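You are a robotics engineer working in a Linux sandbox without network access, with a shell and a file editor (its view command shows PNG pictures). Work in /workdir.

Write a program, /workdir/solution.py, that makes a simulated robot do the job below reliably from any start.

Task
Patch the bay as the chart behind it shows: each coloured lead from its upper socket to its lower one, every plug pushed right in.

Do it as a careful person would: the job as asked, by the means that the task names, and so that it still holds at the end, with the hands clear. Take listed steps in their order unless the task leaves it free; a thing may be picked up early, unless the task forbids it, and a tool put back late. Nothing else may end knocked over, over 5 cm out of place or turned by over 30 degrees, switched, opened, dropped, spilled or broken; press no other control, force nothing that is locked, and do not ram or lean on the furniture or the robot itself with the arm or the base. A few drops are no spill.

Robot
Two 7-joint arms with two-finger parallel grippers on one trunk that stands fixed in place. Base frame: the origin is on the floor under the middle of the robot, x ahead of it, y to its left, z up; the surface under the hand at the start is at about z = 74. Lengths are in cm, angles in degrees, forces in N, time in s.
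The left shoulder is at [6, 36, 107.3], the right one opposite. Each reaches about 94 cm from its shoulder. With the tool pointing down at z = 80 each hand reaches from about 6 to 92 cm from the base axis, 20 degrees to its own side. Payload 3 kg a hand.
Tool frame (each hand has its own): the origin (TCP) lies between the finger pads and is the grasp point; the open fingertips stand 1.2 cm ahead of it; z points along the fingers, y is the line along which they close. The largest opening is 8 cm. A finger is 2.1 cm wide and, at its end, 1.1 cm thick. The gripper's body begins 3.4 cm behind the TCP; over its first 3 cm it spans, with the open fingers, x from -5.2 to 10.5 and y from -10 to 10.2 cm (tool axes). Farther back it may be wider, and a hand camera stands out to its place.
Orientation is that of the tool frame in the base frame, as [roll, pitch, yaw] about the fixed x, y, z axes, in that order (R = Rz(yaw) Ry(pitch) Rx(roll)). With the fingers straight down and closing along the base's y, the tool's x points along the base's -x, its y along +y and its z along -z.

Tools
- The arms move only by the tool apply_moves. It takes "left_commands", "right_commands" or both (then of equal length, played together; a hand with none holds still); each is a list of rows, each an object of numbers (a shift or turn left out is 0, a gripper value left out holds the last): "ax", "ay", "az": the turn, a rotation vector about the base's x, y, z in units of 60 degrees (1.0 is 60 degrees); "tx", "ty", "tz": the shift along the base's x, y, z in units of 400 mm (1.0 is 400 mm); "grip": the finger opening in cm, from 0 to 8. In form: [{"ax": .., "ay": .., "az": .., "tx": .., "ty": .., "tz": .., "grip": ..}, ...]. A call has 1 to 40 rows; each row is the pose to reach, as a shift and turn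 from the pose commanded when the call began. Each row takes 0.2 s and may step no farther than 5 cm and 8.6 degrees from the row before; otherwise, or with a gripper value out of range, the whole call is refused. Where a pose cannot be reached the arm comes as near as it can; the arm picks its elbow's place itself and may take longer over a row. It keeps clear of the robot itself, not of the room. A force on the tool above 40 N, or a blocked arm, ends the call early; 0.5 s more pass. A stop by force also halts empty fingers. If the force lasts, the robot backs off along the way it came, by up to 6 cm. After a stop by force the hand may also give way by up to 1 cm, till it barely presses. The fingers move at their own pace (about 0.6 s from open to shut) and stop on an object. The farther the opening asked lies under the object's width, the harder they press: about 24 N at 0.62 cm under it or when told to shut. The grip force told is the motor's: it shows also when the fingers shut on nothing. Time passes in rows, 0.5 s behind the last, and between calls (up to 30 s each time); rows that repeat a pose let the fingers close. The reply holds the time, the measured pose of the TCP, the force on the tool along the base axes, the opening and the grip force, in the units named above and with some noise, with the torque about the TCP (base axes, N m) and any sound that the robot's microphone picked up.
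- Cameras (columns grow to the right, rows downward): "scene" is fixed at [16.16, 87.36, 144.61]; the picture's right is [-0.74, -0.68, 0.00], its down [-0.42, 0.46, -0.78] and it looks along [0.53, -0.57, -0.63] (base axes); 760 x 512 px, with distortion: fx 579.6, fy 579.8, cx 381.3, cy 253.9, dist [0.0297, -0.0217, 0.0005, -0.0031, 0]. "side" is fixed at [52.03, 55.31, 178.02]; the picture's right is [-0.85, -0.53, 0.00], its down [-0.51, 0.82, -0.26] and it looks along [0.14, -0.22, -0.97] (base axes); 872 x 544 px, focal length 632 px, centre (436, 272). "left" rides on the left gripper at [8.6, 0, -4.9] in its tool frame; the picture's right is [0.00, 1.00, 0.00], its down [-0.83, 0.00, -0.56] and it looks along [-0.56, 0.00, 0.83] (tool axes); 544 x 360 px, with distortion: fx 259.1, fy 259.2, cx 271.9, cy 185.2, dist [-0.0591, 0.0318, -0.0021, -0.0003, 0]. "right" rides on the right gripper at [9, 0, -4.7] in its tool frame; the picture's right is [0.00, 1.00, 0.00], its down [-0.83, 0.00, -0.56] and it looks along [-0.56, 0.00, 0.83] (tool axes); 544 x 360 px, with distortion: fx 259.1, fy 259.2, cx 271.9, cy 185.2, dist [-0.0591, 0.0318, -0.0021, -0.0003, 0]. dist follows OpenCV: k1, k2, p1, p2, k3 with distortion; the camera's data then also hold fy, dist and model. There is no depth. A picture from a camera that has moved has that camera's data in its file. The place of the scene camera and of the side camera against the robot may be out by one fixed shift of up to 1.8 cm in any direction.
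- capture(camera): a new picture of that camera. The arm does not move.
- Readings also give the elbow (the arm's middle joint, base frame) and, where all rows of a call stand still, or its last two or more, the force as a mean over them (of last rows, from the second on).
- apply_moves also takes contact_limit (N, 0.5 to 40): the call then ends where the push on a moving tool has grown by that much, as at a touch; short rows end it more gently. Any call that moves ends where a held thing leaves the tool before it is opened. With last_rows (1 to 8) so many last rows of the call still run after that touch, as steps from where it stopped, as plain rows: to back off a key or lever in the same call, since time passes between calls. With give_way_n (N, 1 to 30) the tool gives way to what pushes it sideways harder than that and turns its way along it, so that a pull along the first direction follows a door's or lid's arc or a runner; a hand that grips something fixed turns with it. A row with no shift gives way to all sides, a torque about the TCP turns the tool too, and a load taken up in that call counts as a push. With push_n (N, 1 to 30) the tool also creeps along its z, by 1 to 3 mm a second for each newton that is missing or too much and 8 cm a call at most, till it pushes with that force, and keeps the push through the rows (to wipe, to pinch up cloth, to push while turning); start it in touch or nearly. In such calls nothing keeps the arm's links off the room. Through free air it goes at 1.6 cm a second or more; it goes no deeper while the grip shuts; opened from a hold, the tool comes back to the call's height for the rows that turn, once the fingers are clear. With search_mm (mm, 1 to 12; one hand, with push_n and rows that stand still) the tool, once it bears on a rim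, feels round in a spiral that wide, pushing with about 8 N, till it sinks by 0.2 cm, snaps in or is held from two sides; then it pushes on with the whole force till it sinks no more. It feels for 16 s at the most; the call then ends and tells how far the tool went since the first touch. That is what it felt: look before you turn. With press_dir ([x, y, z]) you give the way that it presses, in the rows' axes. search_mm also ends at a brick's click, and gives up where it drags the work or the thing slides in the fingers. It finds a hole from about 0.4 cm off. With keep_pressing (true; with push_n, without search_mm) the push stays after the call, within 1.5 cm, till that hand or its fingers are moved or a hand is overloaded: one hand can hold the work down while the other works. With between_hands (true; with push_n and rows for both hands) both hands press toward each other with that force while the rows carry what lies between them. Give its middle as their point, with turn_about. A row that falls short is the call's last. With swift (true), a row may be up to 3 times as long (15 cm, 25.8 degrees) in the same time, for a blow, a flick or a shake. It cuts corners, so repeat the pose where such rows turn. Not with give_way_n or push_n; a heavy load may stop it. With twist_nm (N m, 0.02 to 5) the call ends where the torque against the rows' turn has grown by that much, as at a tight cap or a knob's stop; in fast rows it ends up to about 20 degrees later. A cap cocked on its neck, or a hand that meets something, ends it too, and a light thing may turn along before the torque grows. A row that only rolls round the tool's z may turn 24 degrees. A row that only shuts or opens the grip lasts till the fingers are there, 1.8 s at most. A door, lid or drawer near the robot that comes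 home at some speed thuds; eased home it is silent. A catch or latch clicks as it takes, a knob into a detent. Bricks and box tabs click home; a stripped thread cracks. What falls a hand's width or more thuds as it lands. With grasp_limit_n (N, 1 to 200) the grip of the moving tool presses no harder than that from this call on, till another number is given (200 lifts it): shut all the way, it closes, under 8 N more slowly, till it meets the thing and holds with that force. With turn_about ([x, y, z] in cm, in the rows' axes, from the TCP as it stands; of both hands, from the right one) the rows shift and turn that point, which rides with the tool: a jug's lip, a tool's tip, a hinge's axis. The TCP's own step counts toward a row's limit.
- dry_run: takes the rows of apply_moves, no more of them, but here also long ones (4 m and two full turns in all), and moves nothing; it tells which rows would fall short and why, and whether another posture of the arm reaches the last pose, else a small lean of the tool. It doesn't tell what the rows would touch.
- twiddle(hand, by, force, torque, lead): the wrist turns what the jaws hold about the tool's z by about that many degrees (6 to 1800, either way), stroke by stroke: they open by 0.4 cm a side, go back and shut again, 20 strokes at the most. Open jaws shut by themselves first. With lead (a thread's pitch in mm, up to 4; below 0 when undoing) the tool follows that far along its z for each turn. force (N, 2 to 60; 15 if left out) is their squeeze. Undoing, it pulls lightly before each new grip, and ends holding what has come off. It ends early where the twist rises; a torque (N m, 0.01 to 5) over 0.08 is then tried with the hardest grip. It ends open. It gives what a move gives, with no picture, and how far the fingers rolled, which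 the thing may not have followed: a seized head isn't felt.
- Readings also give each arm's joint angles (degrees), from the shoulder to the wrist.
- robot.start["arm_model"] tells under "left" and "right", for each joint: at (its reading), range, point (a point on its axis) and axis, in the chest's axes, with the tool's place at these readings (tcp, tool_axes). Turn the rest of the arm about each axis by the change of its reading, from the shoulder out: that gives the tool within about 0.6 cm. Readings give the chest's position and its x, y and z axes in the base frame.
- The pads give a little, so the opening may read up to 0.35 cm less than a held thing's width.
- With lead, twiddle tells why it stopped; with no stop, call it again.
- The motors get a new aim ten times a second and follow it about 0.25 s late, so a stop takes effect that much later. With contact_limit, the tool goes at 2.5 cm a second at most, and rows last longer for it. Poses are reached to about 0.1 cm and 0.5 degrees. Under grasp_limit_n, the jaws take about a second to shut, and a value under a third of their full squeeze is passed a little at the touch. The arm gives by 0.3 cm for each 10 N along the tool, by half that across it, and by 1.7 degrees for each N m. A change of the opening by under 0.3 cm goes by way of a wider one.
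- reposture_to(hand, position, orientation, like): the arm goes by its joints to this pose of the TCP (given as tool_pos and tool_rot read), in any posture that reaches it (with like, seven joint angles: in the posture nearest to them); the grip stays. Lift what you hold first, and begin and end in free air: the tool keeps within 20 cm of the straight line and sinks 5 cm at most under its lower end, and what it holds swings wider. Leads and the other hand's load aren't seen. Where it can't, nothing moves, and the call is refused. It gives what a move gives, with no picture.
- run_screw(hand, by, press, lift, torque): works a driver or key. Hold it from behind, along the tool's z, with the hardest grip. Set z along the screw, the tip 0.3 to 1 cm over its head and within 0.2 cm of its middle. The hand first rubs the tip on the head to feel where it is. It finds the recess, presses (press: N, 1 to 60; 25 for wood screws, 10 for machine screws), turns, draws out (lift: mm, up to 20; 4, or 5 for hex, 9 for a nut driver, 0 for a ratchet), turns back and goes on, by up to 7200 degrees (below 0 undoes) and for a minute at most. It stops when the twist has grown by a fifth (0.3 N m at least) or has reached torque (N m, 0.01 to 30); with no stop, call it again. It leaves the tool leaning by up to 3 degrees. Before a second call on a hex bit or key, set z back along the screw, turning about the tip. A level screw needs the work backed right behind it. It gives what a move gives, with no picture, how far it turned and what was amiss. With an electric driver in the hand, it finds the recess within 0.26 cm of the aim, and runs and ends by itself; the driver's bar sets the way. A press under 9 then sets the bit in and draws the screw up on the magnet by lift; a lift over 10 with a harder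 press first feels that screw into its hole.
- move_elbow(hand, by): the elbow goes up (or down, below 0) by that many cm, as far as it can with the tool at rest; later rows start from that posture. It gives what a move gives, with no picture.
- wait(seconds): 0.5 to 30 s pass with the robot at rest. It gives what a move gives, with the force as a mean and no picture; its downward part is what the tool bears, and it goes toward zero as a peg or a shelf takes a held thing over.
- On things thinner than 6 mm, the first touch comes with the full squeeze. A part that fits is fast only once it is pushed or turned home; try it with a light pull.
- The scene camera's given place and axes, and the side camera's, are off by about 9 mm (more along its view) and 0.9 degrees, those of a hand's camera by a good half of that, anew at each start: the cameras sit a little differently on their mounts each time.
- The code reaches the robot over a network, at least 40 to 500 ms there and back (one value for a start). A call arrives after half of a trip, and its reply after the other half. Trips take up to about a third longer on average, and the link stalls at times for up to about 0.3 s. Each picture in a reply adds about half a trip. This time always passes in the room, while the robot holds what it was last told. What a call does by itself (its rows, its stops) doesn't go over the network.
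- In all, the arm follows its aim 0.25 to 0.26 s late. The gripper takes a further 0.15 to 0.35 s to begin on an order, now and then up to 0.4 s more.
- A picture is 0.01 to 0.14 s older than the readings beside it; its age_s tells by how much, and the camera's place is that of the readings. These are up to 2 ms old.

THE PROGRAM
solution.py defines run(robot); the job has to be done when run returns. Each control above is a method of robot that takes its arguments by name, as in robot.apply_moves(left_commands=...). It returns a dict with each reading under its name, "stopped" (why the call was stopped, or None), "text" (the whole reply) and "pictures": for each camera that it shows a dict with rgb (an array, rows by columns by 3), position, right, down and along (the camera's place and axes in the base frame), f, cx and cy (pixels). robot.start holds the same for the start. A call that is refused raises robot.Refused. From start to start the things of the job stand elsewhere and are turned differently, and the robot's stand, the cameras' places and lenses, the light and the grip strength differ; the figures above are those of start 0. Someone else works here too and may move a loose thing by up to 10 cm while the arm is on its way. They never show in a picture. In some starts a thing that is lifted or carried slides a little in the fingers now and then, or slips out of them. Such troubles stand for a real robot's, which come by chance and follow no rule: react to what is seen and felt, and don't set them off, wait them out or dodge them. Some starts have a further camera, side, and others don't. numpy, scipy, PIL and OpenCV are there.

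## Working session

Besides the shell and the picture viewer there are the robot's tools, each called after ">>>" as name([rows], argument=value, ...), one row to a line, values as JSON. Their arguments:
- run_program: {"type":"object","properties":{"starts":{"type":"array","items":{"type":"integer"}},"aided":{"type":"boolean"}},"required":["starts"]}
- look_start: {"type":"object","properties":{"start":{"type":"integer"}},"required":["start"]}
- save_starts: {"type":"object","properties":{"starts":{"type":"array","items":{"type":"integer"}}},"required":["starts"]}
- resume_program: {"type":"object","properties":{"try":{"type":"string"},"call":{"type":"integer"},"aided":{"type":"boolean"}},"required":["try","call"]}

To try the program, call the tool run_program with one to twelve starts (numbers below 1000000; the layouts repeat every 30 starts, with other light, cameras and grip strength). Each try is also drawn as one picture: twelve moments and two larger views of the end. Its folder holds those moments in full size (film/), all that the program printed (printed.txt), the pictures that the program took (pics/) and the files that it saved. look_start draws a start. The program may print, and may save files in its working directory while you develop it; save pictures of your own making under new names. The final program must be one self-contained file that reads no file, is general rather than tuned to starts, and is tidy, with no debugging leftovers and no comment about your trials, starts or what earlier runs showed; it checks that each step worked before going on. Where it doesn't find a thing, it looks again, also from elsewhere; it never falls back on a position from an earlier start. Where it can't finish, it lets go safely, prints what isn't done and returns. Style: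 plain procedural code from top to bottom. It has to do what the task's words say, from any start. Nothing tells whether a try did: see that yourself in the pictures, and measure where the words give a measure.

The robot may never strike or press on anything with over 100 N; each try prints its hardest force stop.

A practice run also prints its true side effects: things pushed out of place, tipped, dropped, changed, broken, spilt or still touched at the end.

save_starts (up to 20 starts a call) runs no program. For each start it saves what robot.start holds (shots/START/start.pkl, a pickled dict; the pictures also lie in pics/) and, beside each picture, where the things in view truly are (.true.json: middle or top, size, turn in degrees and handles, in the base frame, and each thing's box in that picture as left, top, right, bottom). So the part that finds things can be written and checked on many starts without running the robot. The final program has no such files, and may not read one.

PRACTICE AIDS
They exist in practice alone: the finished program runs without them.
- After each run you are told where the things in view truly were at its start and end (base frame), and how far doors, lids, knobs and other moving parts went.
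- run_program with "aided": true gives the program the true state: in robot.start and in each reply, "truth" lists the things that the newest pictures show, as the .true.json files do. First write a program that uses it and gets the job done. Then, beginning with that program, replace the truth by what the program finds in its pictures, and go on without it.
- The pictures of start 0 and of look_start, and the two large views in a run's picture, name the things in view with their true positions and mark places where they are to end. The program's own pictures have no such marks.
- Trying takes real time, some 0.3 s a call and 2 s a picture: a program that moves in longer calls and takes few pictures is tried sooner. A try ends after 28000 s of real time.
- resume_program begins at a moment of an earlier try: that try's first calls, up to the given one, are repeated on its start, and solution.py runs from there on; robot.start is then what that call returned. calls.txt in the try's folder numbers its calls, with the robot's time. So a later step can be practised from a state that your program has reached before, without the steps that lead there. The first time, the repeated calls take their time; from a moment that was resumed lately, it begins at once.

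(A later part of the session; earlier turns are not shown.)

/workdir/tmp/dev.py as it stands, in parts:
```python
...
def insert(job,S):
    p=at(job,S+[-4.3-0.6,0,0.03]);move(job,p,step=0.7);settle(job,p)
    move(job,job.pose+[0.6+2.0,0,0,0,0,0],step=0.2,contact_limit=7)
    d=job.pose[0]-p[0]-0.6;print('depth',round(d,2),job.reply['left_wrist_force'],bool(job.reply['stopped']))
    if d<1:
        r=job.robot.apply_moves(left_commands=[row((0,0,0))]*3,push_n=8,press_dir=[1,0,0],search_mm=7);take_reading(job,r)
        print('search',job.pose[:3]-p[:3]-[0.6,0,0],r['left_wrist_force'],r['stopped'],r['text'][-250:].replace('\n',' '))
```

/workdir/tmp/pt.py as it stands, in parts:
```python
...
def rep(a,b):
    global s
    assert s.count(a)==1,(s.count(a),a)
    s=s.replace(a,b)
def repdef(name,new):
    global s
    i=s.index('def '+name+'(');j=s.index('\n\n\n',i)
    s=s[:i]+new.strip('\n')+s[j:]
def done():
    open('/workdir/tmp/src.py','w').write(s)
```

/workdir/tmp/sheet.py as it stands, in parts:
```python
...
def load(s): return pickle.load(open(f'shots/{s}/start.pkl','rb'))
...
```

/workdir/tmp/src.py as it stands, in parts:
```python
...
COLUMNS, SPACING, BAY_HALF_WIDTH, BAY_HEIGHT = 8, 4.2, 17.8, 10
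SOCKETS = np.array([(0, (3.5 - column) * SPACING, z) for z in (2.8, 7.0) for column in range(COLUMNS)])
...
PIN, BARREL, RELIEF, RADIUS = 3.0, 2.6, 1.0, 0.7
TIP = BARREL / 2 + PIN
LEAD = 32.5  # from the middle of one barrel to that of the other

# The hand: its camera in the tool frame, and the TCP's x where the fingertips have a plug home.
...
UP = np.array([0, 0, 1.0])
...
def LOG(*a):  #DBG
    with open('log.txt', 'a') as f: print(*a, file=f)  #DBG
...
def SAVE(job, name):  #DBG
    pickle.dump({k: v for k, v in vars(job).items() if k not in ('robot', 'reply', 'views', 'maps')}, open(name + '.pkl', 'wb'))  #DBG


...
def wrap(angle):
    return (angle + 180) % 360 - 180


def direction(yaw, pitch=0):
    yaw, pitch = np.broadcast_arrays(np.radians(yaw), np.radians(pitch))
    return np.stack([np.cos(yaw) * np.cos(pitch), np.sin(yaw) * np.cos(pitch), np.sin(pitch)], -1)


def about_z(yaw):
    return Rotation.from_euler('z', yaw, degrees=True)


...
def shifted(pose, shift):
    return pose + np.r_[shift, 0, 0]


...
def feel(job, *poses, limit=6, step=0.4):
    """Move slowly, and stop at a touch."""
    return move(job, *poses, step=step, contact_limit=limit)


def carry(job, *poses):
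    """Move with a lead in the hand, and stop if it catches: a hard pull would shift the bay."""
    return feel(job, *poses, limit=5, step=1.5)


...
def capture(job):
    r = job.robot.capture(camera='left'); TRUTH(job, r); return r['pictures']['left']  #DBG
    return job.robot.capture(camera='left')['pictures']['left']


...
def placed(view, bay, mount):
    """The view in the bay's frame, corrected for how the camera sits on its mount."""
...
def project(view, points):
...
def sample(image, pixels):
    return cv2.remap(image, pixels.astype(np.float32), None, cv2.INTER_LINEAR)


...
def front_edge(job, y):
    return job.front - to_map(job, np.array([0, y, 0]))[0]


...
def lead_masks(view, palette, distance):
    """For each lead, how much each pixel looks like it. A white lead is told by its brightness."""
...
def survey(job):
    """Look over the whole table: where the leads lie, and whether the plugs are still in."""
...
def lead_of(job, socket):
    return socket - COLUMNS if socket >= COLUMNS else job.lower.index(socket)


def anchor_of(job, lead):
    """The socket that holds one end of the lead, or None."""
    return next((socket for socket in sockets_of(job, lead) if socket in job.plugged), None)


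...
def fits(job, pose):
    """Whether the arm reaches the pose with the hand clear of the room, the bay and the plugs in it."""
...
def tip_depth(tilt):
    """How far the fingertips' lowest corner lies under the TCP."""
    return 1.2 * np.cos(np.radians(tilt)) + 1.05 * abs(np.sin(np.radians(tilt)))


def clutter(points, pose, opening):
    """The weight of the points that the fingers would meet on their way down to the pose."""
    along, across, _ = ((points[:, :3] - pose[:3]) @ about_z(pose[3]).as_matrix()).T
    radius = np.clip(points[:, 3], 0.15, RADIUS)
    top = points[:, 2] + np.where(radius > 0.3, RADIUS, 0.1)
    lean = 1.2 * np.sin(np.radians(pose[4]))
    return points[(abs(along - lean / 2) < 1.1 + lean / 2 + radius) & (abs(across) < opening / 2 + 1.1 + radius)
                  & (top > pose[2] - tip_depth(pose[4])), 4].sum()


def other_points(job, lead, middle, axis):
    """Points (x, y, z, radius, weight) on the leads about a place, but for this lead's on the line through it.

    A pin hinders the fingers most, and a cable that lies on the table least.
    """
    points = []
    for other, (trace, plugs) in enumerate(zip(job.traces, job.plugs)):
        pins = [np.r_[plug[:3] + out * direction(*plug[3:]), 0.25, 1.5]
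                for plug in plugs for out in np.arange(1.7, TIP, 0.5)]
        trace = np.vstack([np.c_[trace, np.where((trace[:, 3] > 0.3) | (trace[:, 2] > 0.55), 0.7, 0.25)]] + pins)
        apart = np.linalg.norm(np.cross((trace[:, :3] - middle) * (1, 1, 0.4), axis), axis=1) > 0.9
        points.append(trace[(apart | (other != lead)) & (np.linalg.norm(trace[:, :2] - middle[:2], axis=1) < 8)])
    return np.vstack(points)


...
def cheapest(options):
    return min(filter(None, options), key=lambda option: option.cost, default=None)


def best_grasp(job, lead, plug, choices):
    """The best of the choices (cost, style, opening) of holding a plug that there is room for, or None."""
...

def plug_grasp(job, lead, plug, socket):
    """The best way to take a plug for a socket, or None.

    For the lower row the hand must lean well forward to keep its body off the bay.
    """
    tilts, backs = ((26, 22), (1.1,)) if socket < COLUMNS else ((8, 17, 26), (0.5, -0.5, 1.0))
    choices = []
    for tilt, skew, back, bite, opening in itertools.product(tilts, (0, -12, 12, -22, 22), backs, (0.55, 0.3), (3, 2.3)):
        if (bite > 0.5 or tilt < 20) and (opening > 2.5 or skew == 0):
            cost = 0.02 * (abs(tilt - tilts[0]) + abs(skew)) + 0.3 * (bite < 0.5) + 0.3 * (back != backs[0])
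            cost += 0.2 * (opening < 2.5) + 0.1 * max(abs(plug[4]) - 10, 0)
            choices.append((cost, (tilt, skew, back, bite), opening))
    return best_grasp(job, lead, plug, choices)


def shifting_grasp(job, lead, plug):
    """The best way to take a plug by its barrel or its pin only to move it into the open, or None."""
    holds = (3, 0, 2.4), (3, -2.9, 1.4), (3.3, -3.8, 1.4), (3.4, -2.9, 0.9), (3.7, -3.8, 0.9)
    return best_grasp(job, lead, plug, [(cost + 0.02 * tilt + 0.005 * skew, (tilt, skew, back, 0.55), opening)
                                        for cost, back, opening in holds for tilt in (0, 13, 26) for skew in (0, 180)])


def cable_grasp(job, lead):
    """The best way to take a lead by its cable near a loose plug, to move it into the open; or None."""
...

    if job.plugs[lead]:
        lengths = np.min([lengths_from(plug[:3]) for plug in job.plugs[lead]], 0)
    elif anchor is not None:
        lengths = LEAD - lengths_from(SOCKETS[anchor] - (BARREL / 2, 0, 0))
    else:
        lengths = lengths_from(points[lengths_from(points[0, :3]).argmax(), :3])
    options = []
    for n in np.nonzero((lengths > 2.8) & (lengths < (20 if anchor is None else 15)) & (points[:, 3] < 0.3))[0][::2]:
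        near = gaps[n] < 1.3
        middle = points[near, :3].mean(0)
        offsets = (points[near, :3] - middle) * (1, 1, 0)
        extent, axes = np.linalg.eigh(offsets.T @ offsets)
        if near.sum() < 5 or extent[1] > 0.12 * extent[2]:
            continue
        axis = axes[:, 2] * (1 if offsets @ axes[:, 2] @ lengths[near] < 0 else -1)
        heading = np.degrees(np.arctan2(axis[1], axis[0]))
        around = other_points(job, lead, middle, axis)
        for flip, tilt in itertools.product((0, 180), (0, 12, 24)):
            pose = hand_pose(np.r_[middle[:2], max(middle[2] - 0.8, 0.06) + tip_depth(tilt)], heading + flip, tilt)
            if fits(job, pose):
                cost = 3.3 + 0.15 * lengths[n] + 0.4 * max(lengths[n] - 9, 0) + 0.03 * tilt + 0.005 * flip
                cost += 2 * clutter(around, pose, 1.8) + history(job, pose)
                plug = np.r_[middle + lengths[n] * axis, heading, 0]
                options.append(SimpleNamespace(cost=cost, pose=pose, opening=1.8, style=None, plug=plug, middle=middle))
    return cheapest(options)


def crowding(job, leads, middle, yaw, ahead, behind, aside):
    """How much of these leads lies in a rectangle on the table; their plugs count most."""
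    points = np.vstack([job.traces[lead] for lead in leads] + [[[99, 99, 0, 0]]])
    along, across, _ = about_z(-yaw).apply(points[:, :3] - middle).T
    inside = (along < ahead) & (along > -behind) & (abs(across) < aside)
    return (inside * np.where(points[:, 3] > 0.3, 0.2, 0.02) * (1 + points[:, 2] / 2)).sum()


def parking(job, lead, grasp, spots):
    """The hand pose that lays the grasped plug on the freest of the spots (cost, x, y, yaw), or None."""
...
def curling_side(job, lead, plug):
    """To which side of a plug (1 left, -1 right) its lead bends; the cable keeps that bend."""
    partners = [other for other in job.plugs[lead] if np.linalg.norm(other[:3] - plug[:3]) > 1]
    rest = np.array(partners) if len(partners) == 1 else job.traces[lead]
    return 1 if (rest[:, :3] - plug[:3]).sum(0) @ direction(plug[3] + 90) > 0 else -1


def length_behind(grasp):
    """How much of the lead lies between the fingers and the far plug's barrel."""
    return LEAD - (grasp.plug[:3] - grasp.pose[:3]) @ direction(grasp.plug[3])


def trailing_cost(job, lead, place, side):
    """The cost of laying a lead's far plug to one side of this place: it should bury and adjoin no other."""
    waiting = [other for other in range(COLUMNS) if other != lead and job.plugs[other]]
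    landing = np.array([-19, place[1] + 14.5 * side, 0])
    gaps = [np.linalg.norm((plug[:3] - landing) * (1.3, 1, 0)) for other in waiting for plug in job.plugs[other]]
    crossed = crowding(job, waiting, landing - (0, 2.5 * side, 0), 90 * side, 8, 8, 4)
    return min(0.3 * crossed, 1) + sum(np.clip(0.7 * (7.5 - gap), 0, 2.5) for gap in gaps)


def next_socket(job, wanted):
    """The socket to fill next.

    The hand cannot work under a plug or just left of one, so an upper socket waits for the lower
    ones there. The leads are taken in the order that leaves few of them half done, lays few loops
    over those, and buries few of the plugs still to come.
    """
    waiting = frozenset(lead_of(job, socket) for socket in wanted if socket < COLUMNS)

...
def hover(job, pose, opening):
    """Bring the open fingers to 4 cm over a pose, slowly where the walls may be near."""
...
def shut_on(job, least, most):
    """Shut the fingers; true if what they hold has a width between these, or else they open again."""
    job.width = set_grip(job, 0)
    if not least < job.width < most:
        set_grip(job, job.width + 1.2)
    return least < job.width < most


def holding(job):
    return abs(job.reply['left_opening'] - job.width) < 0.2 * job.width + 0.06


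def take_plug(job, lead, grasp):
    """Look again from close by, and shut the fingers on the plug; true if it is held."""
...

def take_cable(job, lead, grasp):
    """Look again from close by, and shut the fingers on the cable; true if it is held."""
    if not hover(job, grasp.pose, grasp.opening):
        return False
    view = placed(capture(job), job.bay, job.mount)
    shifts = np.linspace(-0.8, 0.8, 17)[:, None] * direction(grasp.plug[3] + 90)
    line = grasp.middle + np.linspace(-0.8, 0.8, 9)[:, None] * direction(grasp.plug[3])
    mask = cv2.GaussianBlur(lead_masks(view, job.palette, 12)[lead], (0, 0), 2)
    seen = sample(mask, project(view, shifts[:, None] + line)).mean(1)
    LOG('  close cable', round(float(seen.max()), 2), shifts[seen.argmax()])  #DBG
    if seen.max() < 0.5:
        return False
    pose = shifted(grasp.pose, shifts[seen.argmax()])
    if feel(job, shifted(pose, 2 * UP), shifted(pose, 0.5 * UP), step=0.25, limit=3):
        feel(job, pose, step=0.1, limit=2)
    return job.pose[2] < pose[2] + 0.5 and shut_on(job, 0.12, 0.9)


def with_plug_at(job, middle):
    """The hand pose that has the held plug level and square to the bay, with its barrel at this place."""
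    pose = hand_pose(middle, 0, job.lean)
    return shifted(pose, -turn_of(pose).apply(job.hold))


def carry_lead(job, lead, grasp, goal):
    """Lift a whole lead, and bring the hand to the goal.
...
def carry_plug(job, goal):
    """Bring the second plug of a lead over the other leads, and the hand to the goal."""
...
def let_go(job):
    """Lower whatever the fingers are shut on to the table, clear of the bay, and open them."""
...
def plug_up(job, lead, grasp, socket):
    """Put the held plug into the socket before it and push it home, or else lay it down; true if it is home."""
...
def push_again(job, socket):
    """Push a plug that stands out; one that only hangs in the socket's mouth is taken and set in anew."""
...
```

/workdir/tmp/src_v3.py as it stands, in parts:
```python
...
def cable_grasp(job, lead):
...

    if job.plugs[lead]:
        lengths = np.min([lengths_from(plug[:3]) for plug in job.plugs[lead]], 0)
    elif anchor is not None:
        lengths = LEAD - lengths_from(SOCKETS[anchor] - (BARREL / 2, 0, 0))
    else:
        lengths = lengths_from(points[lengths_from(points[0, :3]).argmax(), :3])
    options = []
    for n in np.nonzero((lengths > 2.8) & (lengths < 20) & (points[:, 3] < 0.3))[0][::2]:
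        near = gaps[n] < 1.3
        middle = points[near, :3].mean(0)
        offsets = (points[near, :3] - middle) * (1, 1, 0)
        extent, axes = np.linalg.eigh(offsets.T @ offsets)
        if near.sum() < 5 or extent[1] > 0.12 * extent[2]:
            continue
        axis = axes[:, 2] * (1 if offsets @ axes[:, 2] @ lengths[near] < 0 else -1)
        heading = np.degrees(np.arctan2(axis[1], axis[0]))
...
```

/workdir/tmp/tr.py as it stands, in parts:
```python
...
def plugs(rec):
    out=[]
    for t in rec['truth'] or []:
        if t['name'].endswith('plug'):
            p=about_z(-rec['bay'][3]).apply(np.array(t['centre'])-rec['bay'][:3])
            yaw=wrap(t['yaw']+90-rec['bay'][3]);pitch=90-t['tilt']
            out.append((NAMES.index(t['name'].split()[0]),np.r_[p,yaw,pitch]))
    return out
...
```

```bash
cd /workdir; bash tmp/sm.sh 021_start39 021_start51 | cut -c1-200
```

```text
== 021_start39
32.2 s3 l2 at(-8,2,0.7,1,0) 0.83 STOP@91.5 d1.11 p1.5 pin(1.5,0.05,-0.02) home 0.96 home 0.04s 
117.9 s2 l0 at(-4,26,0.7,2,0) 0.95 STOP@185.3 d1.35 p1.81 pin(1.81,-0.,-0.08) home 0.03s 
208.7 s1 l3 at(-8,-15,0.7,2,0) 0.87 STOP@270.9 d1.32 p1.79 pin(1.79,-0.01,-0.08) home 0.04s 
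297.2 s11 l3 at(-18,26,0.7,99,-0) 0.95 STOP@346.0 d1.21 p1.64 pin(1.64,0.03,-0.04) home 0.98 home 0.01s 
374.5 s10 l2 at(-18,17,0.8,101,-2) 0.93 STOP@412.0 d0.17 p0.96 pin(0.96,-0.,-0.03) rock(1.2,-2.7) rock(1.27,-5.6) rock(1.34,-8.7) rock(1.63,-0.) home 1.16 home 0.01s 
445.6 s7 l6 at(-8,-2,0.7,1,0) 0.32 d1.61 pin(1.61,0.09,-0.08) home 1.08 home 0.04s 
531.5 s4 l7 at(-9,14,0.7,8,0) 0.92 STOP@589.6 d1.09 p1.25 pin(1.25,-0.02,-0.08) rock(1.49,-3.2) home 0.04s 
615.4 s0 l1 at(-8,-24,0.7,1,-0) 0.87 STOP@680.0 d1.32 p1.7 pin(1.7,0.04,-0.) home 0.98 home 0.04s 
706.5 s9 l1 at(-18,29,0.7,95,0) 0.93 STOP@757.9 d1.28 p1.76 pin(1.76,0.02,0.02) home 0.97 home 0.03s 
784.1 s8 l0 at(-16,-8,0.7,-110,0) 0.93 STOP@826.1 d1.3 p1.75 pin(1.75,0.04,-0.02) home 1.08 home 0.01s 
851.8 s5 l4 shift7.3 CC0.92 park   <<<<<
920.2 s5 l4 at(-12,20,0.7,-39,-0) 0.96 STOP@982.0 d1.12 p1.27 pin(1.27,-0.01,-0.09) rock(1.57,-2.9) home 0.02s 
1007.8 s12 l4 at(-18,-21,0.7,-87,-0) 0.92 STOP@1048.9 d1.42 p1.79 pin(1.79,0.09,-0.08) home 1.02 home 0.02s 
1076.0 s6 l5 at(-4,-27,0.7,26,-0) 0.95 STOP@1132.9 d1.31 p1.74 pin(1.74,0.02,-0.03) home 1.01 home 0.03s 
1159.2 s13 l5 at(-18,-25,0.7,-93,-0) 0.92 STOP@1197.5 d1.38 p1.81 pin(1.81,0.06,-0.) home 0.0s 
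1221.3 s15 l7 at(-23,8,0.7,-180,-0) 0.93 STOP@1262.3 d-0.01 p-0. SEARCH pin(0.91,0.11,0.28) rock(0.97,2.3) rock(1.29,5.2) rock(1.42,8.2) rock(1.65,0.) home 0.89 home 0.07s 
1300.5 s14 l6 shift23.8   <<<<<
1312.5 s14 l6 shift23.5   <<<<<
1325.0 s14 l6 shift26.8   <<<<<
1337.5 s14 l6 shift22.8   <<<<<
1349.1 s14 l6 shift21.1 CC0.77 park STOP@1370.3 STOP@1373.2   <<<<<
1386.4 s14 l6 shift25.7   <<<<<
1398.9 s14 l6 shift None   <<<<<
1411.2 s14 l6 shift24.2 CC0.15   <<<<<
1432.0 s14 l6 shift None   <<<<<
1444.8 s14 l6 shift34.4 CC0.41   <<<<<
1464.9 s14 l6 shift None   <<<<<
1479.2 s14 l6 shift36.6 CC0.14   <<<<<
== 021_start51
40.9 s4 l7 at(-8,15,0.7,-3,-0) 0.97 STOP@105.3 d1.09 p1.38 pin(1.38,-0.04,-0.09) rock(1.69,-3.) home 1.15 home -0.03s 
137.5 s3 l2 at(-8,2,0.7,-2,0) 0.94 STOP@198.5 d1.22 p1.23 pin(1.23,0.04,-0.22) rock(1.59,-2.9) home 1.02 home -0.03s 
228.7 s2 l0 at(-8,24,0.7,-2,0) 0.96 STOP@294.5 d1.3 p1.71 pin(1.71,0.02,0.07) home -0.01s 
320.6 s1 l3 at(-8,-11,0.8,5,-8) 0.93 STOP@380.5 d0.04 p0.08 SEARCH pin(0.67,0.36,-0.67) rock(0.61,-3.08) rock(0.57,-6.08) rock(0.54,-9.28) rock(0.68,0.22) rock(0.75,3.02) rock(0.88,6.12) park STOP@449
465.9 s1 l3 at(-6,14,0.7,6,-0) 0.91 d1.7 pin(1.7,-0.04,0.04) home -0.02s 
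549.2 s11 l3 shift4.1 CC0.88   <<<<<
585.5 s11 l3 shift4.8 CC1.0   <<<<<
625.1 s11 l3 shift13.7 at(-20,-4,0.7,-97,0) 0.78 d1.57 pin(1.57,0.03,-0.09) home -0.01s 
691.9 s10 l2 at(-20,15,0.8,108,-2) 0.93 d1.53 p1.85 pin(1.85,0.02,-0.03) home -0.02s 
760.2 s7 l6 at(-8,-7,0.7,-1,-0) 0.72 STOP@821.4 d1.36 p1.78 pin(1.78,0.01,-0.03) home -0.02s 
848.2 s5 l4 at(-4,29,0.7,22,0) 0.96 STOP@872.6 STOP@913.8 d1.3 p1.75 pin(1.75,-0.05,0.01) home -0.02s 
940.1 s12 l4 at(-18,9,0.8,99,-0) 0.94 d1.63 pin(1.63,0.03,0.02) home 1.08 home -0.05s 
1005.2 s6 l5 at(-11,-31,0.7,-31,-0) 0.96 STOP@1064.8 d1.33 p1.82 pin(1.82,-0.01,-0.02) home -0.07s 
1091.0 s13 l5 at(-18,-26,0.7,-102,0) 0.87 STOP@1135.9 d1.4 p1.84 pin(1.84,0.02,-0.02) home -0.03s 
1161.8 s14 l6 at(-19,1,0.7,99,0) 0.73 STOP@1199.6 d0.19 p0.71 pin(0.71,0.03,-0.05) rock(1.16,-2.7) rock(1.26,-5.8) rock(1.34,-8.7) rock(1.54,-0.1) home 1.12 home -0.05s 
1235.4 s15 l7 at(-18,-15,0.8,-107,-0) 0.96 STOP@1272.8 d1.37 p1.83 pin(1.83,0.03,0.03) home -0.04s 
1298.9 s0 l1 shift4.5 CC0.98 park   <<<<<
1371.2 s0 l1 at(-10,-25,0.7,-11,0) 0.97 STOP@1428.2 d1.37 p1.77 pin(1.77,-0.04,-0.) home -0.02s 
1454.4 s9 l1 at(-19,5,0.7,-114,0) 0.91 d1.69 pin(1.69,0.01,-0.05) home 1.01 home -0.02s 
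1515.9 s8 l0 shift7.4 at(-14,-6,0.7,-104,3) 0.8 park   <<<<<
1561.0 s8 l0 at(-21,-10,0.7,-121,0) 0.92 STOP@1603.7 d1.21 p1.61 pin(1.61,0.01,-0.01) home -0.04s 
```

```bash
cd /workdir; cat tmp/lg.sh; bash tmp/lg.sh 021_start39 1349 1386 | cut -c1-220; grep -h "carry" runs/02*/log.txt | grep -i stop | cut -c1-200 | head; grep -h "feel" runs/02*/log.txt | grep "'contact_limit': 5}" | grep -i stop | awk '{print $1,$2,$3}' | wc -l; grep -l pop runs/*/log.txt
```

```text
#!/bin/bash
# lg.sh run t0 t1 : compact log between clock times
python3 - "$@" <<'P'
import sys,re
run,t0,t1=sys.argv[1],float(sys.argv[2]),float(sys.argv[3]);t=0
for l in open(f'/workdir/runs/{run}/log.txt'):
    m=re.match(r'(?:  |survey |STEP )(\d+\.\d)',l)
    if m:t=float(m.group(1))
    if t0<=t<=t1 and ' look ' not in l:
        l=re.sub(r"'press_dir': \[[^]]*\],?",'',l);l=re.sub(r'np.float64\(([-\d.]{1,5})\d*\)',r'\1',l)
        l=re.sub(r'(\.\d\d)\d+',r'\1',l).replace("'contact_limit': ",'cl').replace('array','').replace("'",'')
        l=re.sub(r'stopped in row \d+ \(left hand\): the force on the tool changed.*','TOUCH',l)
        l=re.sub(r' +',' ',l)
        print(l.rstrip()[:200])
P
 bay [ 0.04 -0. 0. 0. ] 0.97
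survey 1349.1 unseen [] emptied set() [132, 174, 127, 69, 100, 122, 68, 152]
 out 1 [-1.3 10.5 2.8 0. 0. ] 0.38 0.38
 out 7 [ -1.3 -14.7 2.8 0. 0. ] 0.42 0.42
STEP 1349.1 socket 14 lead 6 half []
 shift namespace(cost=21.16, pose=([-7.54, -3.32, 6.2 , 6.96, 12. ]), opening=1.8, style=None, plug=([ -15.52, -4.3 , 5.61, -173.04, 0. ]), middle=([-7.54, -3.32, 5.61]))
 1355.0 move hover [-7.39 -3.56 22. 7.18 11.8 ] [-0.1, 0.3, -0.3] 1.78 0.0
 1357.0 move hover [-7.48 -3.38 10.55 6.74 12.1 ] [-0.3, 0.6, -0.3] 1.78 0.1
 close cable 0.77 [ 0. -0. 0.]
 1361.2 move feel [-7.62 -3.31 6.59 6.74 12. ] [0.1, 0.5, -0.3] 1.78 0.0 {cl3}
 1362.8 move feel [-7.47 -3.25 6.23 7.24 12.1 ] [0.8, -0.1, 0.3] 1.78 0.1 {cl2}
 1368.4 set_grip shut_on [-7.46 -3.24 6.24 7.22 12.1 ] [0.0, 0.9, 1.2] 0.46 38.2
 park [ -15.52 -4.3 5.61 -173.04 0. ] [-17.85 -20.78 1.69 80. 12. ] False
 1370.3 move feel [-6.95 -3.36 7.68 7.14 12. ] [-2.9, -0.7, -0.6] 0.46 38.0 {cl5} TOUCH
 1371.2 move let_go [-7.4 -3.12 7.61 7.29 12.2 ] [0.5, 0.5, -0.2] 0.49 38.0
 1373.2 move feel [-7.3 -3.16 5.6 7.24 12.1 ] [2.5, 0.8, 2.4] 0.49 38.1 {cl4} TOUCH
 1374.4 set_grip let_go [-7.43 -3.28 5.58 7.24 12.1 ] [0.0, -0.1, 0.8] 1.88 0.0
RESULT False
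 1376.6 move withdraw [-8.99 -3.23 22.03 7.24 12.1 ] [-0.5, -0.3, 0.3] 1.88 0.0
163
runs/014_start0/log.txt
runs/014_start3/log.txt
```

```bash
cd /workdir; python3 tmp/tm.py 2 021_start39:1290:1305 021_start39:1380:1390; cat tmp/sv.py | head -30; cat tmp/pt.py
```

```text
# sv.py run t0 t1 [station indexes] [cols] [width]: sheet of survey pictures
import sys,re,glob,cv2,numpy as np,json,os
run=sys.argv[1];t0,t1=float(sys.argv[2]),float(sys.argv[3])
want=[int(c) for c in (sys.argv[4] if len(sys.argv)>4 else '2')]
cols=int(sys.argv[5]) if len(sys.argv)>5 else 3;W=int(sys.argv[6]) if len(sys.argv)>6 else 544
d=f'/workdir/runs/{run}'
calls={int(l.split()[0]):(float(l.split()[1]),l.split()[3]) for l in open(d+'/calls.txt')}
pics=sorted(glob.glob(d+'/pics/*_left.png'),key=lambda f:int(os.path.basename(f).split('_')[0]))[1:]
caps=[t for n,(t,k) in sorted(calls.items()) if k=='capture']
caps=caps[-len(pics):]
T=[float(l.split()[1]) for l in open(d+'/log.txt') if l.startswith('survey')]
ims=[]
for t in T:
    if t0<=t<=t1:
        k=max(i for i,c in enumerate(caps) if c<=t+0.6)
        fs=pics[k-4:k+1]
        fs.sort(key=lambda f:-json.load(open(f[:-3]+'json'))['position'][1])
        for w in want:
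            im=cv2.imread(fs[w]);im=cv2.resize(im,(W,W*360//544),interpolation=cv2.INTER_AREA if W<544 else cv2.INTER_CUBIC)
            cv2.putText(im,f'{t} {os.path.basename(fs[w])[:-9]}',(3,14),0,0.5,(0,255,255),1);ims.append(im)
while len(ims)%cols: ims.append(ims[0]*0)
cv2.imwrite('/workdir/tmp/v.png',np.vstack([np.hstack(ims[i:i+cols]) for i in range(0,len(ims),cols)]))
s=open('/workdir/tmp/src.py').read()
def rep(a,b):
    global s
    assert s.count(a)==1,(s.count(a),a)
    s=s.replace(a,b)
def repdef(name,new):
    global s
    i=s.index('def '+name+'(');j=s.index('\n\n\n',i)
    s=s[:i]+new.strip('\n')+s[j:]
def done():
    open('/workdir/tmp/src.py','w').write(s)
```

View /workdir/tmp/v.png

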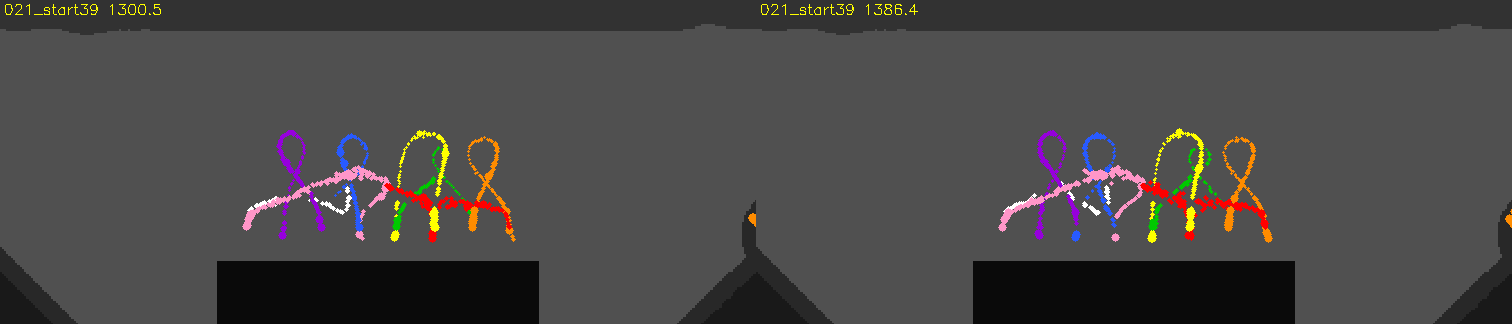

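```bash
cd /workdir; python3 tmp/sv.py 021_start39 1290 1305 123 3 640; grep -n "pop" runs/014_start0/log.txt runs/014_start3/log.txt | cut -c1-250 | head -4
```

```text
runs/014_start0/log.txt:481:  705.5 move put_down [-22.49   6.26  10.06 -31.67   0.  ] [-0.6, 0.6, -0.2] 0.31 23.9   pop
runs/014_start0/log.txt:811:  1088.2 move put_down [-20.33  11.03  10.05   1.23  -0.1 ] [-0.2, 0.5, 0.2] 0.3 23.9   pop
runs/014_start3/log.txt:703:  956.8 move push_home [-5.36 10.54  7.74  0.25 27.2 ] [-0.2, 2.1, -0.4] 1.27 27.9   pop
```

View /workdir/tmp/v.png

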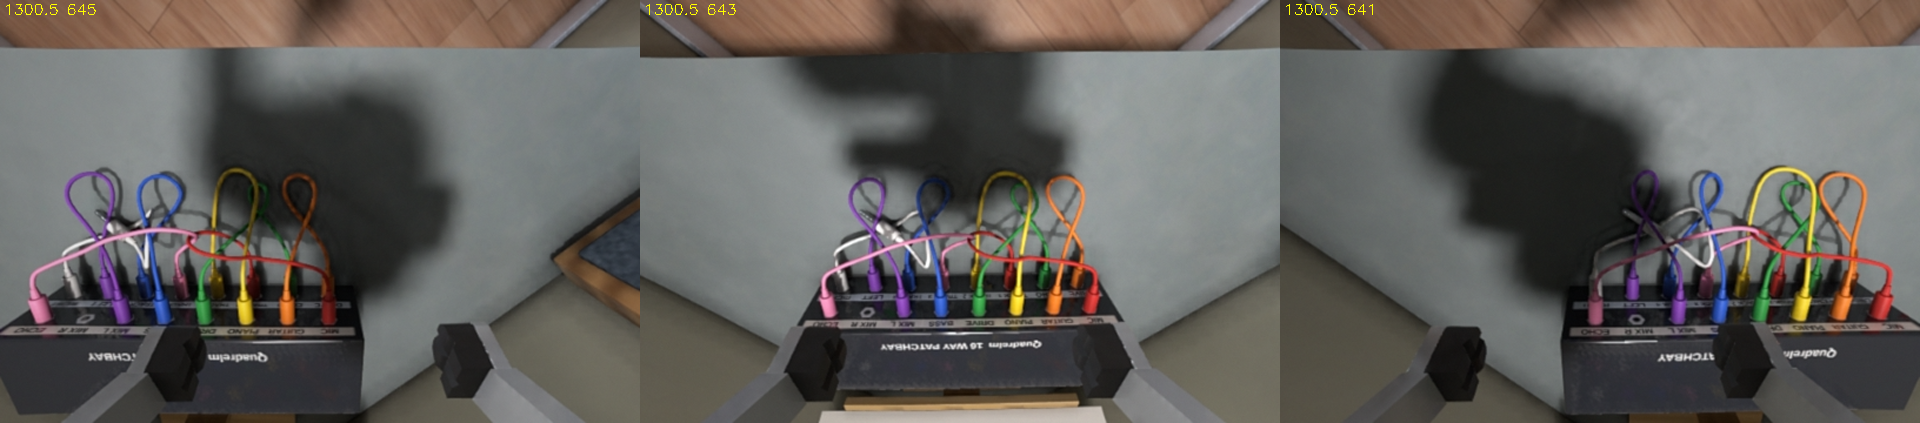

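```bash
cd /workdir; cat > tmp/p1.py <<'EOF'
from pt import *
import pt
rep("LEAD = 32.5  # from the middle of one barrel to that of the other\n",
    "LEAD = 32.5  # from the middle of one barrel to that of the other\n"
    "SWEEP = 14.5  # how far to the side of its socket a half plugged lead's far plug is laid\n")
repdef('clutter','''
def clutter(points, pose, opening):
    """The weight of the points that the fingers would meet on their way down to the pose."""
    along, across, _ = ((points[:, :3] - pose[:3]) @ about_z(pose[3]).as_matrix()).T
    radius = np.clip(points[:, 3], 0.15, RADIUS)
    overlap = points[:, 2] + RADIUS * (radius > 0.3) - pose[2] + tip_depth(pose[4])
    lean = 1.2 * np.sin(np.radians(pose[4]))
    inside = (abs(along - lean / 2) < 1.1 + lean / 2 + radius) & (abs(across) < opening / 2 + 1.1 + radius)
    return (inside * points[:, 4] * np.clip(0.7 + 4 * overlap, 0, 1)).sum()
''')
rep("(trace[:, 2] > 0.55), 0.7, 0.25)]","(trace[:, 2] > 0.55), 0.7, 0.5)]")
repdef('plug_grasp','''
def plug_grasp(job, lead, plug, socket):
    """The best way to take a plug for a socket, or None.

    For the lower row the hand must lean well forward to keep its body off the bay. For the upper
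    row a shallow bite will do, which leaves behind any cable that lies along the plug.
    """
    if socket < COLUMNS:
        holds, backs = ((0, 26, 0.55), (0.1, 22, 0.55)), (1.1,)
    else:
        holds, backs = ((0, 6, 0.38), (0.4, 17, 0.5), (0.6, 26, 0.55)), (0.5, -0.5, 1.0)
    choices = []
    for (cost, tilt, bite), skew, back, opening in itertools.product(holds, (0, -12, 12, -22, 22), backs, (3, 2.3)):
        if opening > 2.5 or skew == 0:
            cost += 0.02 * abs(skew) + 0.3 * (back != backs[0]) + 0.2 * (opening < 2.5)
            choices.append((cost + 0.1 * max(abs(plug[4]) - 10, 0), (tilt, skew, back, bite), opening))
    return best_grasp(job, lead, plug, choices)
''')
repdef('shifting_grasp','''
def shifting_grasp(job, lead, plug):
    """The best way to take a plug by its barrel or its pin only to move it into the open, or None."""
    holds = (3, 0, 2.4), (3, -2.9, 1.4), (3.3, -3.8, 1.4), (3.4, -2.9, 0.9), (3.7, -3.8, 0.9)
    return best_grasp(job, lead, plug, [(cost + 0.02 * tilt + 0.005 * skew, (tilt, skew, back, bite), opening)
                                        for cost, back, opening in holds for skew in (0, 180)
                                        for tilt, bite in ((0, 0.38), (13, 0.45), (26, 0.55))])
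''')
rep("(lengths < (20 if anchor is None else 15))","(lengths < 20)")
rep("max(middle[2] - 0.8, 0.06)","max(middle[2] - 1.2, 0.06)")
rep("0.15 * lengths[n] + 0.4 * max(lengths[n] - 9, 0)","0.2 * lengths[n] + 2 * (lengths[n] > 9)")
repdef('trailing_cost','''
def trailing_cost(job, leads, y, side):
    """The cost of laying a far end to one side of y: it should cross none of these leads, nor adjoin their plugs."""
    landing = np.array([-19, y + SWEEP * side, 0])
    gaps = [np.linalg.norm((plug[:3] - landing) * (1.3, 1, 0)) for lead in leads for plug in job.plugs[lead]]
    crossed = crowding(job, leads, landing - (0, 2.5 * side, 0), 90 * side, 8, 8, 4)
    return min(0.3 * crossed, 1) + sum(np.clip(0.7 * (7.5 - gap), 0, 2.5) for gap in gaps)
''')
repdef('next_socket','''
def between(y, ends, margin=0):
    return min(ends) - margin < y < max(ends) + margin


def finish_leads(job, plan):
    """Add to a plan each upper socket whose turn has come.

    The hand cannot work under a plug or just left of one, so an upper socket waits for the lower
    ones there. It also waits while the far end of another lead lies across that of its own.
    """
    unfilled, staying, loops = {job.lower[lead] for lead in plan.rest}, [], []
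    for lead, leg, tip in reversed(plan.ends):
        if unfilled & {lead - 1, lead} or any(min(leg, tip) < max(end[1:]) and max(leg, tip) > min(end[1:]) for end in staying):
            staying.insert(0, (lead, leg, tip))
        else:
            plan.steps = plan.steps + [(COLUMNS + lead, 0)]
            loops.append((leg, SOCKETS[lead, 1]))
    for _, leg, _ in staying:
        plan.cost += 0.3 + sum(0.5 * between(leg, loop) + 0.3 * between(leg, loop, 1) for loop in loops)
    plan.ends, plan.loops = staying, plan.loops + loops
    return plan


def start_lead(job, plan, lead, side, holds, crossings):
    """The plan with a lead put into its lower socket next, and its far end laid to this side."""
    socket, rest = job.lower[lead], plan.rest - {lead}
    leg = SOCKETS[socket, 1]
    tip = leg + (SWEEP + TIP) * side
    ways, cost = [7], plan.cost + 0.3 * (side * (socket - lead) < 0) + sum(crossings[lead, side, other] for other in rest)
    for plug, curl, effort in holds[lead]:
        buried = plug[0] > -16 and any(between(plug[1], span, 2.5) for span in plan.loops + [end[1:2] for end in plan.ends])
        ways.append(effort * (0.3 + 0.05 * len(rest)) + 4 * buried + (1.5 + job.failures[socket]) * (curl == -side))
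        cost += buried
    for _, other_leg, other_tip in plan.ends:
        other_plug = other_tip - np.copysign(TIP, other_tip - other_leg)
        cost += np.clip(0.7 * (7.5 - abs(leg + SWEEP * side - other_plug)), 0, 3)
        cost += 1.5 * between(leg + SWEEP * side, (other_leg, other_tip)) + 0.5 * between(other_plug, (leg, tip))
    cost += min(ways) + 0.1 * job.failures[socket] * len(rest)
    return finish_leads(job, SimpleNamespace(cost=cost, steps=plan.steps + [(socket, side)], rest=rest,
                                             ends=plan.ends + [(lead, leg, tip)], loops=plan.loops))


def next_step(job, wanted, retry):
    """The socket to fill next and, for a new lead, the side (1 left, -1 right) on which its far end is to lie.

    Orders and sides are searched for those that keep the far ends apart and bury few of the plugs
    still to come. A plan lists the y of each far end's socket and pin, and of each finished loop's ends.
    """
    waiting = frozenset(lead_of(job, socket) for socket in wanted if socket < COLUMNS)
    ends, loops = [], []
    for socket in filter(lambda socket: socket < COLUMNS, job.plugged):
        lead, leg = lead_of(job, socket), SOCKETS[socket, 1]
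        if COLUMNS + lead in wanted:
            ys = [plug[1] + np.copysign(TIP, plug[1] - leg) for plug in job.plugs[lead]] or [leg, *job.traces[lead][:, 1]]
            ends.append((lead, leg, max(ys, key=lambda y: abs(y - leg))))
        else:
            loops.append((leg, SOCKETS[lead, 1]))
    plans = [finish_leads(job, SimpleNamespace(cost=0, steps=[], rest=waiting, ends=ends, loops=loops))]
    if plans[0].steps or not waiting:
        return min(plans[0].steps or [(wanted[0], 0)], key=lambda step: job.failures[step[0]] // 3)
    holds, crossings = {lead: [] for lead in waiting}, {}
    for lead in waiting:
        for plug in job.plugs[lead]:
            grasp = plug_grasp(job, lead, plug, job.lower[lead])
            holds[lead].append((plug, curling_side(job, lead, plug), grasp.cost) if grasp and grasp.cost < 3 else (plug, 0, 5))
        for side, other in itertools.product((1, -1), waiting):
            crossings[lead, side, other] = trailing_cost(job, [other], SOCKETS[job.lower[lead], 1], side)
    for _ in waiting:
        options = [start_lead(job, plan, lead, side, holds, crossings) for plan in plans for lead in plan.rest
                   for side in (1, -1) if plan.steps or retry not in wanted or retry >= COLUMNS or retry == job.lower[lead]]
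        kept = {}
        for plan in sorted(options, key=lambda plan: plan.cost):
            kept.setdefault(plan.rest, {}).setdefault(tuple(plan.ends), plan)
        plans = [plan for alike in kept.values() for plan in list(alike.values())[:6]]
    LOG('  plan', round(plans[0].cost, 1), ' '.join('ROYGBVWP'[lead_of(job, s)] + ' lr'[side].strip() for s, side in plans[0].steps))  #DBG
    return plans[0].steps[0]


def astray(job, lead):
    """Whether a half plugged lead's far plug has come to lie where the loops of the other leads will cover it."""
    if not job.plugs[lead]:
        return not (job.traces[lead][:, 0] < -15.5).any()
    x, y, z = job.plugs[lead][0][:3]
    return (x > -13 and abs(y) < BAY_HALF_WIDTH + 4) or z > 2.5
''')
repdef('take_cable','''
def take_cable(job, lead, grasp):
    """Look again from close by, and shut the fingers on the cable, lower down if need be; true if it is held."""
    if not hover(job, grasp.pose, grasp.opening):
        return False
    view = placed(capture(job), job.bay, job.mount)
    shifts = np.linspace(-0.8, 0.8, 17)[:, None] * direction(grasp.plug[3] + 90)
    line = grasp.middle + np.linspace(-0.8, 0.8, 9)[:, None] * direction(grasp.plug[3])
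    mask = cv2.GaussianBlur(lead_masks(view, job.palette, 12)[lead], (0, 0), 2)
    seen = sample(mask, project(view, shifts[:, None] + line)).mean(1)
    LOG('  close cable', round(float(seen.max()), 2), shifts[seen.argmax()])  #DBG
    if seen.max() < 0.5:
        return False
    pose = shifted(grasp.pose, shifts[seen.argmax()])
    lowest = tip_depth(pose[4]) + 0.06
    for z in np.arange(pose[2], lowest - 1.4, -1.5)[:3]:
        pose[2] = max(z, lowest)
        if feel(job, shifted(pose, 0.5 * UP), step=0.25, limit=3):
            feel(job, pose, step=0.1, limit=2)
        if job.pose[2] > pose[2] + 0.5:
            return False
        if shut_on(job, 0.12, 0.9):
            return True
    return False
''')
repdef('park','''
def draw_out(job, lead, grasp):
    """Pull a held cable away from its plug as far as its plugged end and the room allow; true if it came."""
    start, behind = shifted(job.pose, 3 * UP), length_behind(grasp)
    pulls = [(length, turn) for length in np.arange(1, LEAD - behind + 5 if astray(job, lead) else 4)
             for turn in (0, -30, 30, -60, 60)]
    for length, turn in sorted(pulls, key=lambda pull: -pull[0] * np.cos(np.radians(pull[1]))):
        goal = shifted(start, -length * direction(grasp.plug[3] + turn))
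        if (front_edge(job, goal[1]) + 3 < goal[0] < -8 and fits(job, goal)
                and np.linalg.norm(goal[:3] - SOCKETS[anchor_of(job, lead)]) < 0.85 * behind):
            return carry(job, shifted(start, -2 * UP), goal)
    return True


def park(job, lead, grasp):
    """Lay the held lead down with its plug in the open: a free lead as a whole, or else just this end."""
    plug, anchor = grasp.plug, anchor_of(job, lead)
    whole = anchor is None and abs(wrap(grasp.pose[3] - plug[3])) < 90
    if anchor is not None:
        job.plugged[anchor] = job.plugged.pop(anchor)  # the last in this list lies uppermost
        if grasp.style is None and not (draw_out(job, lead, grasp) and length_behind(grasp) > LEAD - 9):
            return
    if whole:
        side, others = curling_side(job, lead, plug), [other for other in range(COLUMNS) if other != lead]
        spots = [(0.02 * abs(y - plug[1]) + 0.5 * trailing_cost(job, others, y, side), x, y, 0)
                 for x in (-7, -9) for y in range(-36, 37, 2) if abs(y + 17 * side) < 40]
    else:
        spots = []
        for back, aside, yaw, side in itertools.product((4, 6, 8, 10), range(6, 21, 2), (80, 100, 120), (-1, 1)):
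            y = side * aside + (plug[1] - 13 * side if anchor is None else SOCKETS[anchor, 1])
            x = front_edge(job, y) + back
            cost = 0.06 * abs(aside - SWEEP) + 0.1 * abs(back - 6) + 0.01 * abs(yaw - 100)
            if abs(wrap(side * yaw - plug[3])) < 125:
                spots.append((cost, x, y, side * yaw))
    goal = parking(job, lead, grasp, spots)
    LOG('  park', plug, goal, whole)  #DBG
    if goal is not None:
        start, ahead = job.pose, shifted(goal, 3 * UP + 1.5 * direction(goal[3] + plug[3] - grasp.pose[3]))
        if whole:
            arrived = carry_lead(job, lead, grasp, ahead)
        else:
            height = max(start[2] + 1, 7)
            arrived = carry(job, np.r_[start[:2], height, start[3:]], np.r_[ahead[:2], height, goal[3:]], ahead)
        if arrived:
            feel(job, goal, limit=4)
''')
repdef('fill','''
def shift_lead(job, lead, limit):
    """Move a lead's loose plug into the open, if there is a way to take it that costs under the limit."""
    grasp = cheapest([shifting_grasp(job, lead, plug) for plug in job.plugs[lead]] + [cable_grasp(job, lead)])
    kind = getattr(job, 'spoil', '')  #DBG
    if kind == 'p': grasp = cheapest(best_grasp(job, lead, plug, [(3 + tilt / 50, (tilt, 0, -2.9, 0.45), 1.4) for tilt in (0, 13, 26)]) for plug in job.plugs[lead])  #DBG
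    if kind == 'c': grasp = cable_grasp(job, lead)  #DBG
    LOG('  shift', grasp)  #DBG
    if grasp is None or grasp.cost > limit:
        return False
    job.tried.append(grasp.pose)
    if (take_plug if grasp.style else take_cable)(job, lead, grasp):
        park(job, lead, grasp)
    return True


def fill(job, socket, side):
    """Make one attempt at putting the right plug into a socket; true if it is home.

    A plug that cannot be taken well where it lies is only moved into the open.
    """
    lead = lead_of(job, socket)
    first, limit = anchor_of(job, lead) is None, 12 + 4 * job.failures[socket]
    grasp = cheapest(plug_grasp(job, lead, plug, socket) for plug in job.plugs[lead]
                     if not first or curling_side(job, lead, plug) != -side)
    LOG('  option', grasp and vars(grasp))  #DBG
    job.spoil = FORCE.pop(0) if FORCE else ''  #DBG
    if job.spoil in ('p', 'c'): grasp = None  #DBG
    cost = min(grasp.cost, limit) if grasp else limit
    if (cost > 3 and shift_lead(job, lead, cost)) or cost == limit:
        return False
    if not take_plug(job, lead, grasp):
        job.tried.append(grasp.pose)
        return False
    ready = with_plug_at(job, SOCKETS[socket] - (TIP + 1.3, 0, 0))
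    if carry_lead(job, lead, grasp, ready) if first else carry_plug(job, ready):
        return plug_up(job, lead, grasp, socket)
    if holding(job):
        job.tried.append(grasp.pose)
        park(job, lead, grasp)
    return False
''')
repdef('patch','''
def work_on(job, wanted):
    """Do the most urgent thing for the wanted sockets; true if a plug went home by it."""
    for job.socket in wanted:
        if job.socket in job.plugged:
            LOG('STEP', job.reply['clock'], 'socket', job.socket, 'lead', lead_of(job, job.socket), 'half', [job.socket])  #DBG
            job.failures[job.socket] += 1
            return push_again(job, job.socket)
''')
done()
EOF
echo drafted
```

```text
drafted
```

```bash
cd /workdir; python3 - <<'EOF'
s=open('tmp/p1.py').read()
i=s.index("repdef('patch'")
s=s[:i]+'''repdef('patch',\'\'\'
def patch(job):
    """Fill socket after socket, looking the table over before each; returns what is not done."""
    retry = None
    while True:
        SAVE(job, 'job%03d' % int(job.reply['clock']))  #DBG
        survey(job)
        undone = [socket for socket in range(2 * COLUMNS) if not job.plugged.get(socket)]
        wanted = [socket for socket in undone if job.failures[socket] < 12]
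        if not wanted or job.failures.sum() > 45:
            return undone
        if job.failures.sum() > MAXFAIL or job.reply['clock'] > MAXCLOCK: return undone  #DBG
        half_in = [socket for socket in wanted if socket in job.plugged]
        socket, side = (half_in[0], 0) if half_in else next_step(job, wanted, retry)
        strays = [other for other in wanted
                  if other != socket and job.failures[other] < 4 and astray(job, lead_of(job, other))]
        LOG('STEP', job.reply['clock'], 'socket', socket, 'lead', lead_of(job, socket), 'side', side, 'strays', strays, 'half', half_in)  #DBG
        done = False
        with contextlib.suppress(job.robot.Refused):
            if half_in:
                done = push_again(job, socket)
            elif strays:
                socket = strays[0]
                shift_lead(job, lead_of(job, socket), 12 + 4 * job.failures[socket])
            else:
                done = fill(job, socket, side)
        let_go(job)
        LOG('RESULT', done)  #DBG
        job.misses = 0 if done else job.misses + 1
        job.failures[socket] += bool(half_in) or not done
        retry = socket if job.failures[socket] % 3 and not done else None
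\'\'\')
rep("import functools\\n","import contextlib\\nimport functools\\n")
rep("""    if not job.plugs[lead]:
        return not (job""","""    if anchor_of(job, lead) is None:
        return False
    if not job.plugs[lead]:
        return not (job""")
rep("""    cost += min(ways) + 0.1 * job.failures[socket] * len(rest)
""","""    cost += sum(between(leg, loop) + 0.5 * between(leg, loop, 5) for loop in plan.loops)
    cost += min(ways) + 0.1 * job.failures[socket] * len(rest)
""")
done()
'''
open('tmp/p1.py','w').write(s)
EOF
cd tmp && python3 p1.py && python3 -c "import src" && cat > plans.py <<'EOF'
# plans.py RUN... : the plan at the first survey (and others)
import sys;sys.path.insert(0,'/workdir/tmp')
from off import *
import time
def jobs(run):
    J=sorted(glob.glob(f'/workdir/runs/{run}/job*.pkl'),key=lambda f:int(re.findall(r'job(\d+)',f)[0]))
    T=[float(l.split()[1]) for l in open(f'/workdir/runs/{run}/log.txt') if l.startswith('survey')]
    for k,t in enumerate(T[:len(J)-1]):
        job=SimpleNamespace(**pickle.load(open(J[k+1],'rb')));prev=pickle.load(open(J[k],'rb'))
        job.plugged=prev['plugged'];job.tried=prev['tried'];job.failures=prev['failures']
        yield t,job
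if __name__=='__main__':
  for run in sys.argv[1:]:
    t,job=next(jobs(run));t0=time.time()
    src.LOG=lambda *a:print(run,*a,end=' ')
    next_step(job,list(range(16)),None);print(round(time.time()-t0,1),'s')
EOF
python3 plans.py $(cd ../runs; ls -d 021_* 019_*)
```

```text
019_start1   plan 13.9 Pr Or Rl R Yl Gl G Y O Wl Vr Bl B V W P 1.4 s
019_start15   plan 14.6 Pr Or Rl R Yl Gl G Y O Wl Vr Bl B V W P 1.7 s
019_start19   plan 15.5 Pr Yl Or Gl Rr R G O Y Vr Wl Bl B W V P 1.4 s
019_start2   plan 12.4 Pr Yl Gl Or O Rr R G Y Vr Wl Bl B W V P 1.3 s
019_start20   plan 14.2 Pr Or Rl R Yl Gl G Y O Vr Wl Bl B W V P 1.2 s
019_start21   plan 16.0 Pl Gr Yr Rl Y Ol O R G Wl Br B Vr V W P 1.2 s
019_start26   plan 13.2 Pr Or Rl R Yl Gl G Y O Vr Wl Bl B W V P 1.3 s
019_start3   plan 13.2 Pr Yl Or Gl Rr R G O Y Vr Wl Bl B W V P 1.2 s
019_start4   plan 12.7 Pr Or Rl R Yl Gl G Y O Wl Vr Bl B V W P 1.3 s
019_start5   plan 12.7 Pl Gr Yr Rl Y Ol O R G Wl Br B Vr V W P 1.3 s
019_start6   plan 13.9 Pr Or Rl R Yl Gl G Y O Vr Wl Bl B W V P 1.4 s
019_start7   plan 13.4 Pl Gr Yr Rl Y Ol O R G Wl Br B Vr V W P 1.7 s
021_start36   plan 14.1 Pr Or Rl R Yl Gl G Y O Vr Wl Bl B W V P 1.6 s
021_start38   plan 13.5 Pr Or Rl R Yl Gl G Y O Vr Wl Bl B W V P 1.6 s
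021_start39   plan 16.9 Yr Rl Gr G Y Wl Pr Ol O R Vr Bl B V P W 1.3 s
021_start40   plan 12.7 Pr Or Rl R Yl Gl G Y O Vr Wl Bl B W V P 1.7 s
021_start41   plan 12.8 Pr Yl Or Gl Rr R G O Y Vr Wl Bl B W V P 1.8 s
021_start42   plan 14.6 Pr Yl Or Gl Rr R G O Y Wl Vr Bl B V W P 1.6 s
021_start43   plan 12.5 Pr Or Rl R Yl Gl G Y O Vr Wl Bl B W V P 1.4 s
021_start44   plan 15.0 Pl Gr Ol O Yr Rl R Y G Wl Br B Vr V W P 1.6 s
021_start45   plan 14.9 Pr Or Rl R Yl Gl G Y O Wl Vr Bl B V W P 1.9 s
021_start46   plan 12.7 Pr Or Rl R Yl Gl G Y O Wl Vr Bl B V W P 2.2 s
021_start50   plan 15.5 Pr Or Rl R Yl Gl G Y O Vr Wl Bl B W V P 2.3 s
021_start51   plan 15.9 Pl Gr Yr Rl Y Ol O R G Wl Br B Vr V W P 2.1 s
```

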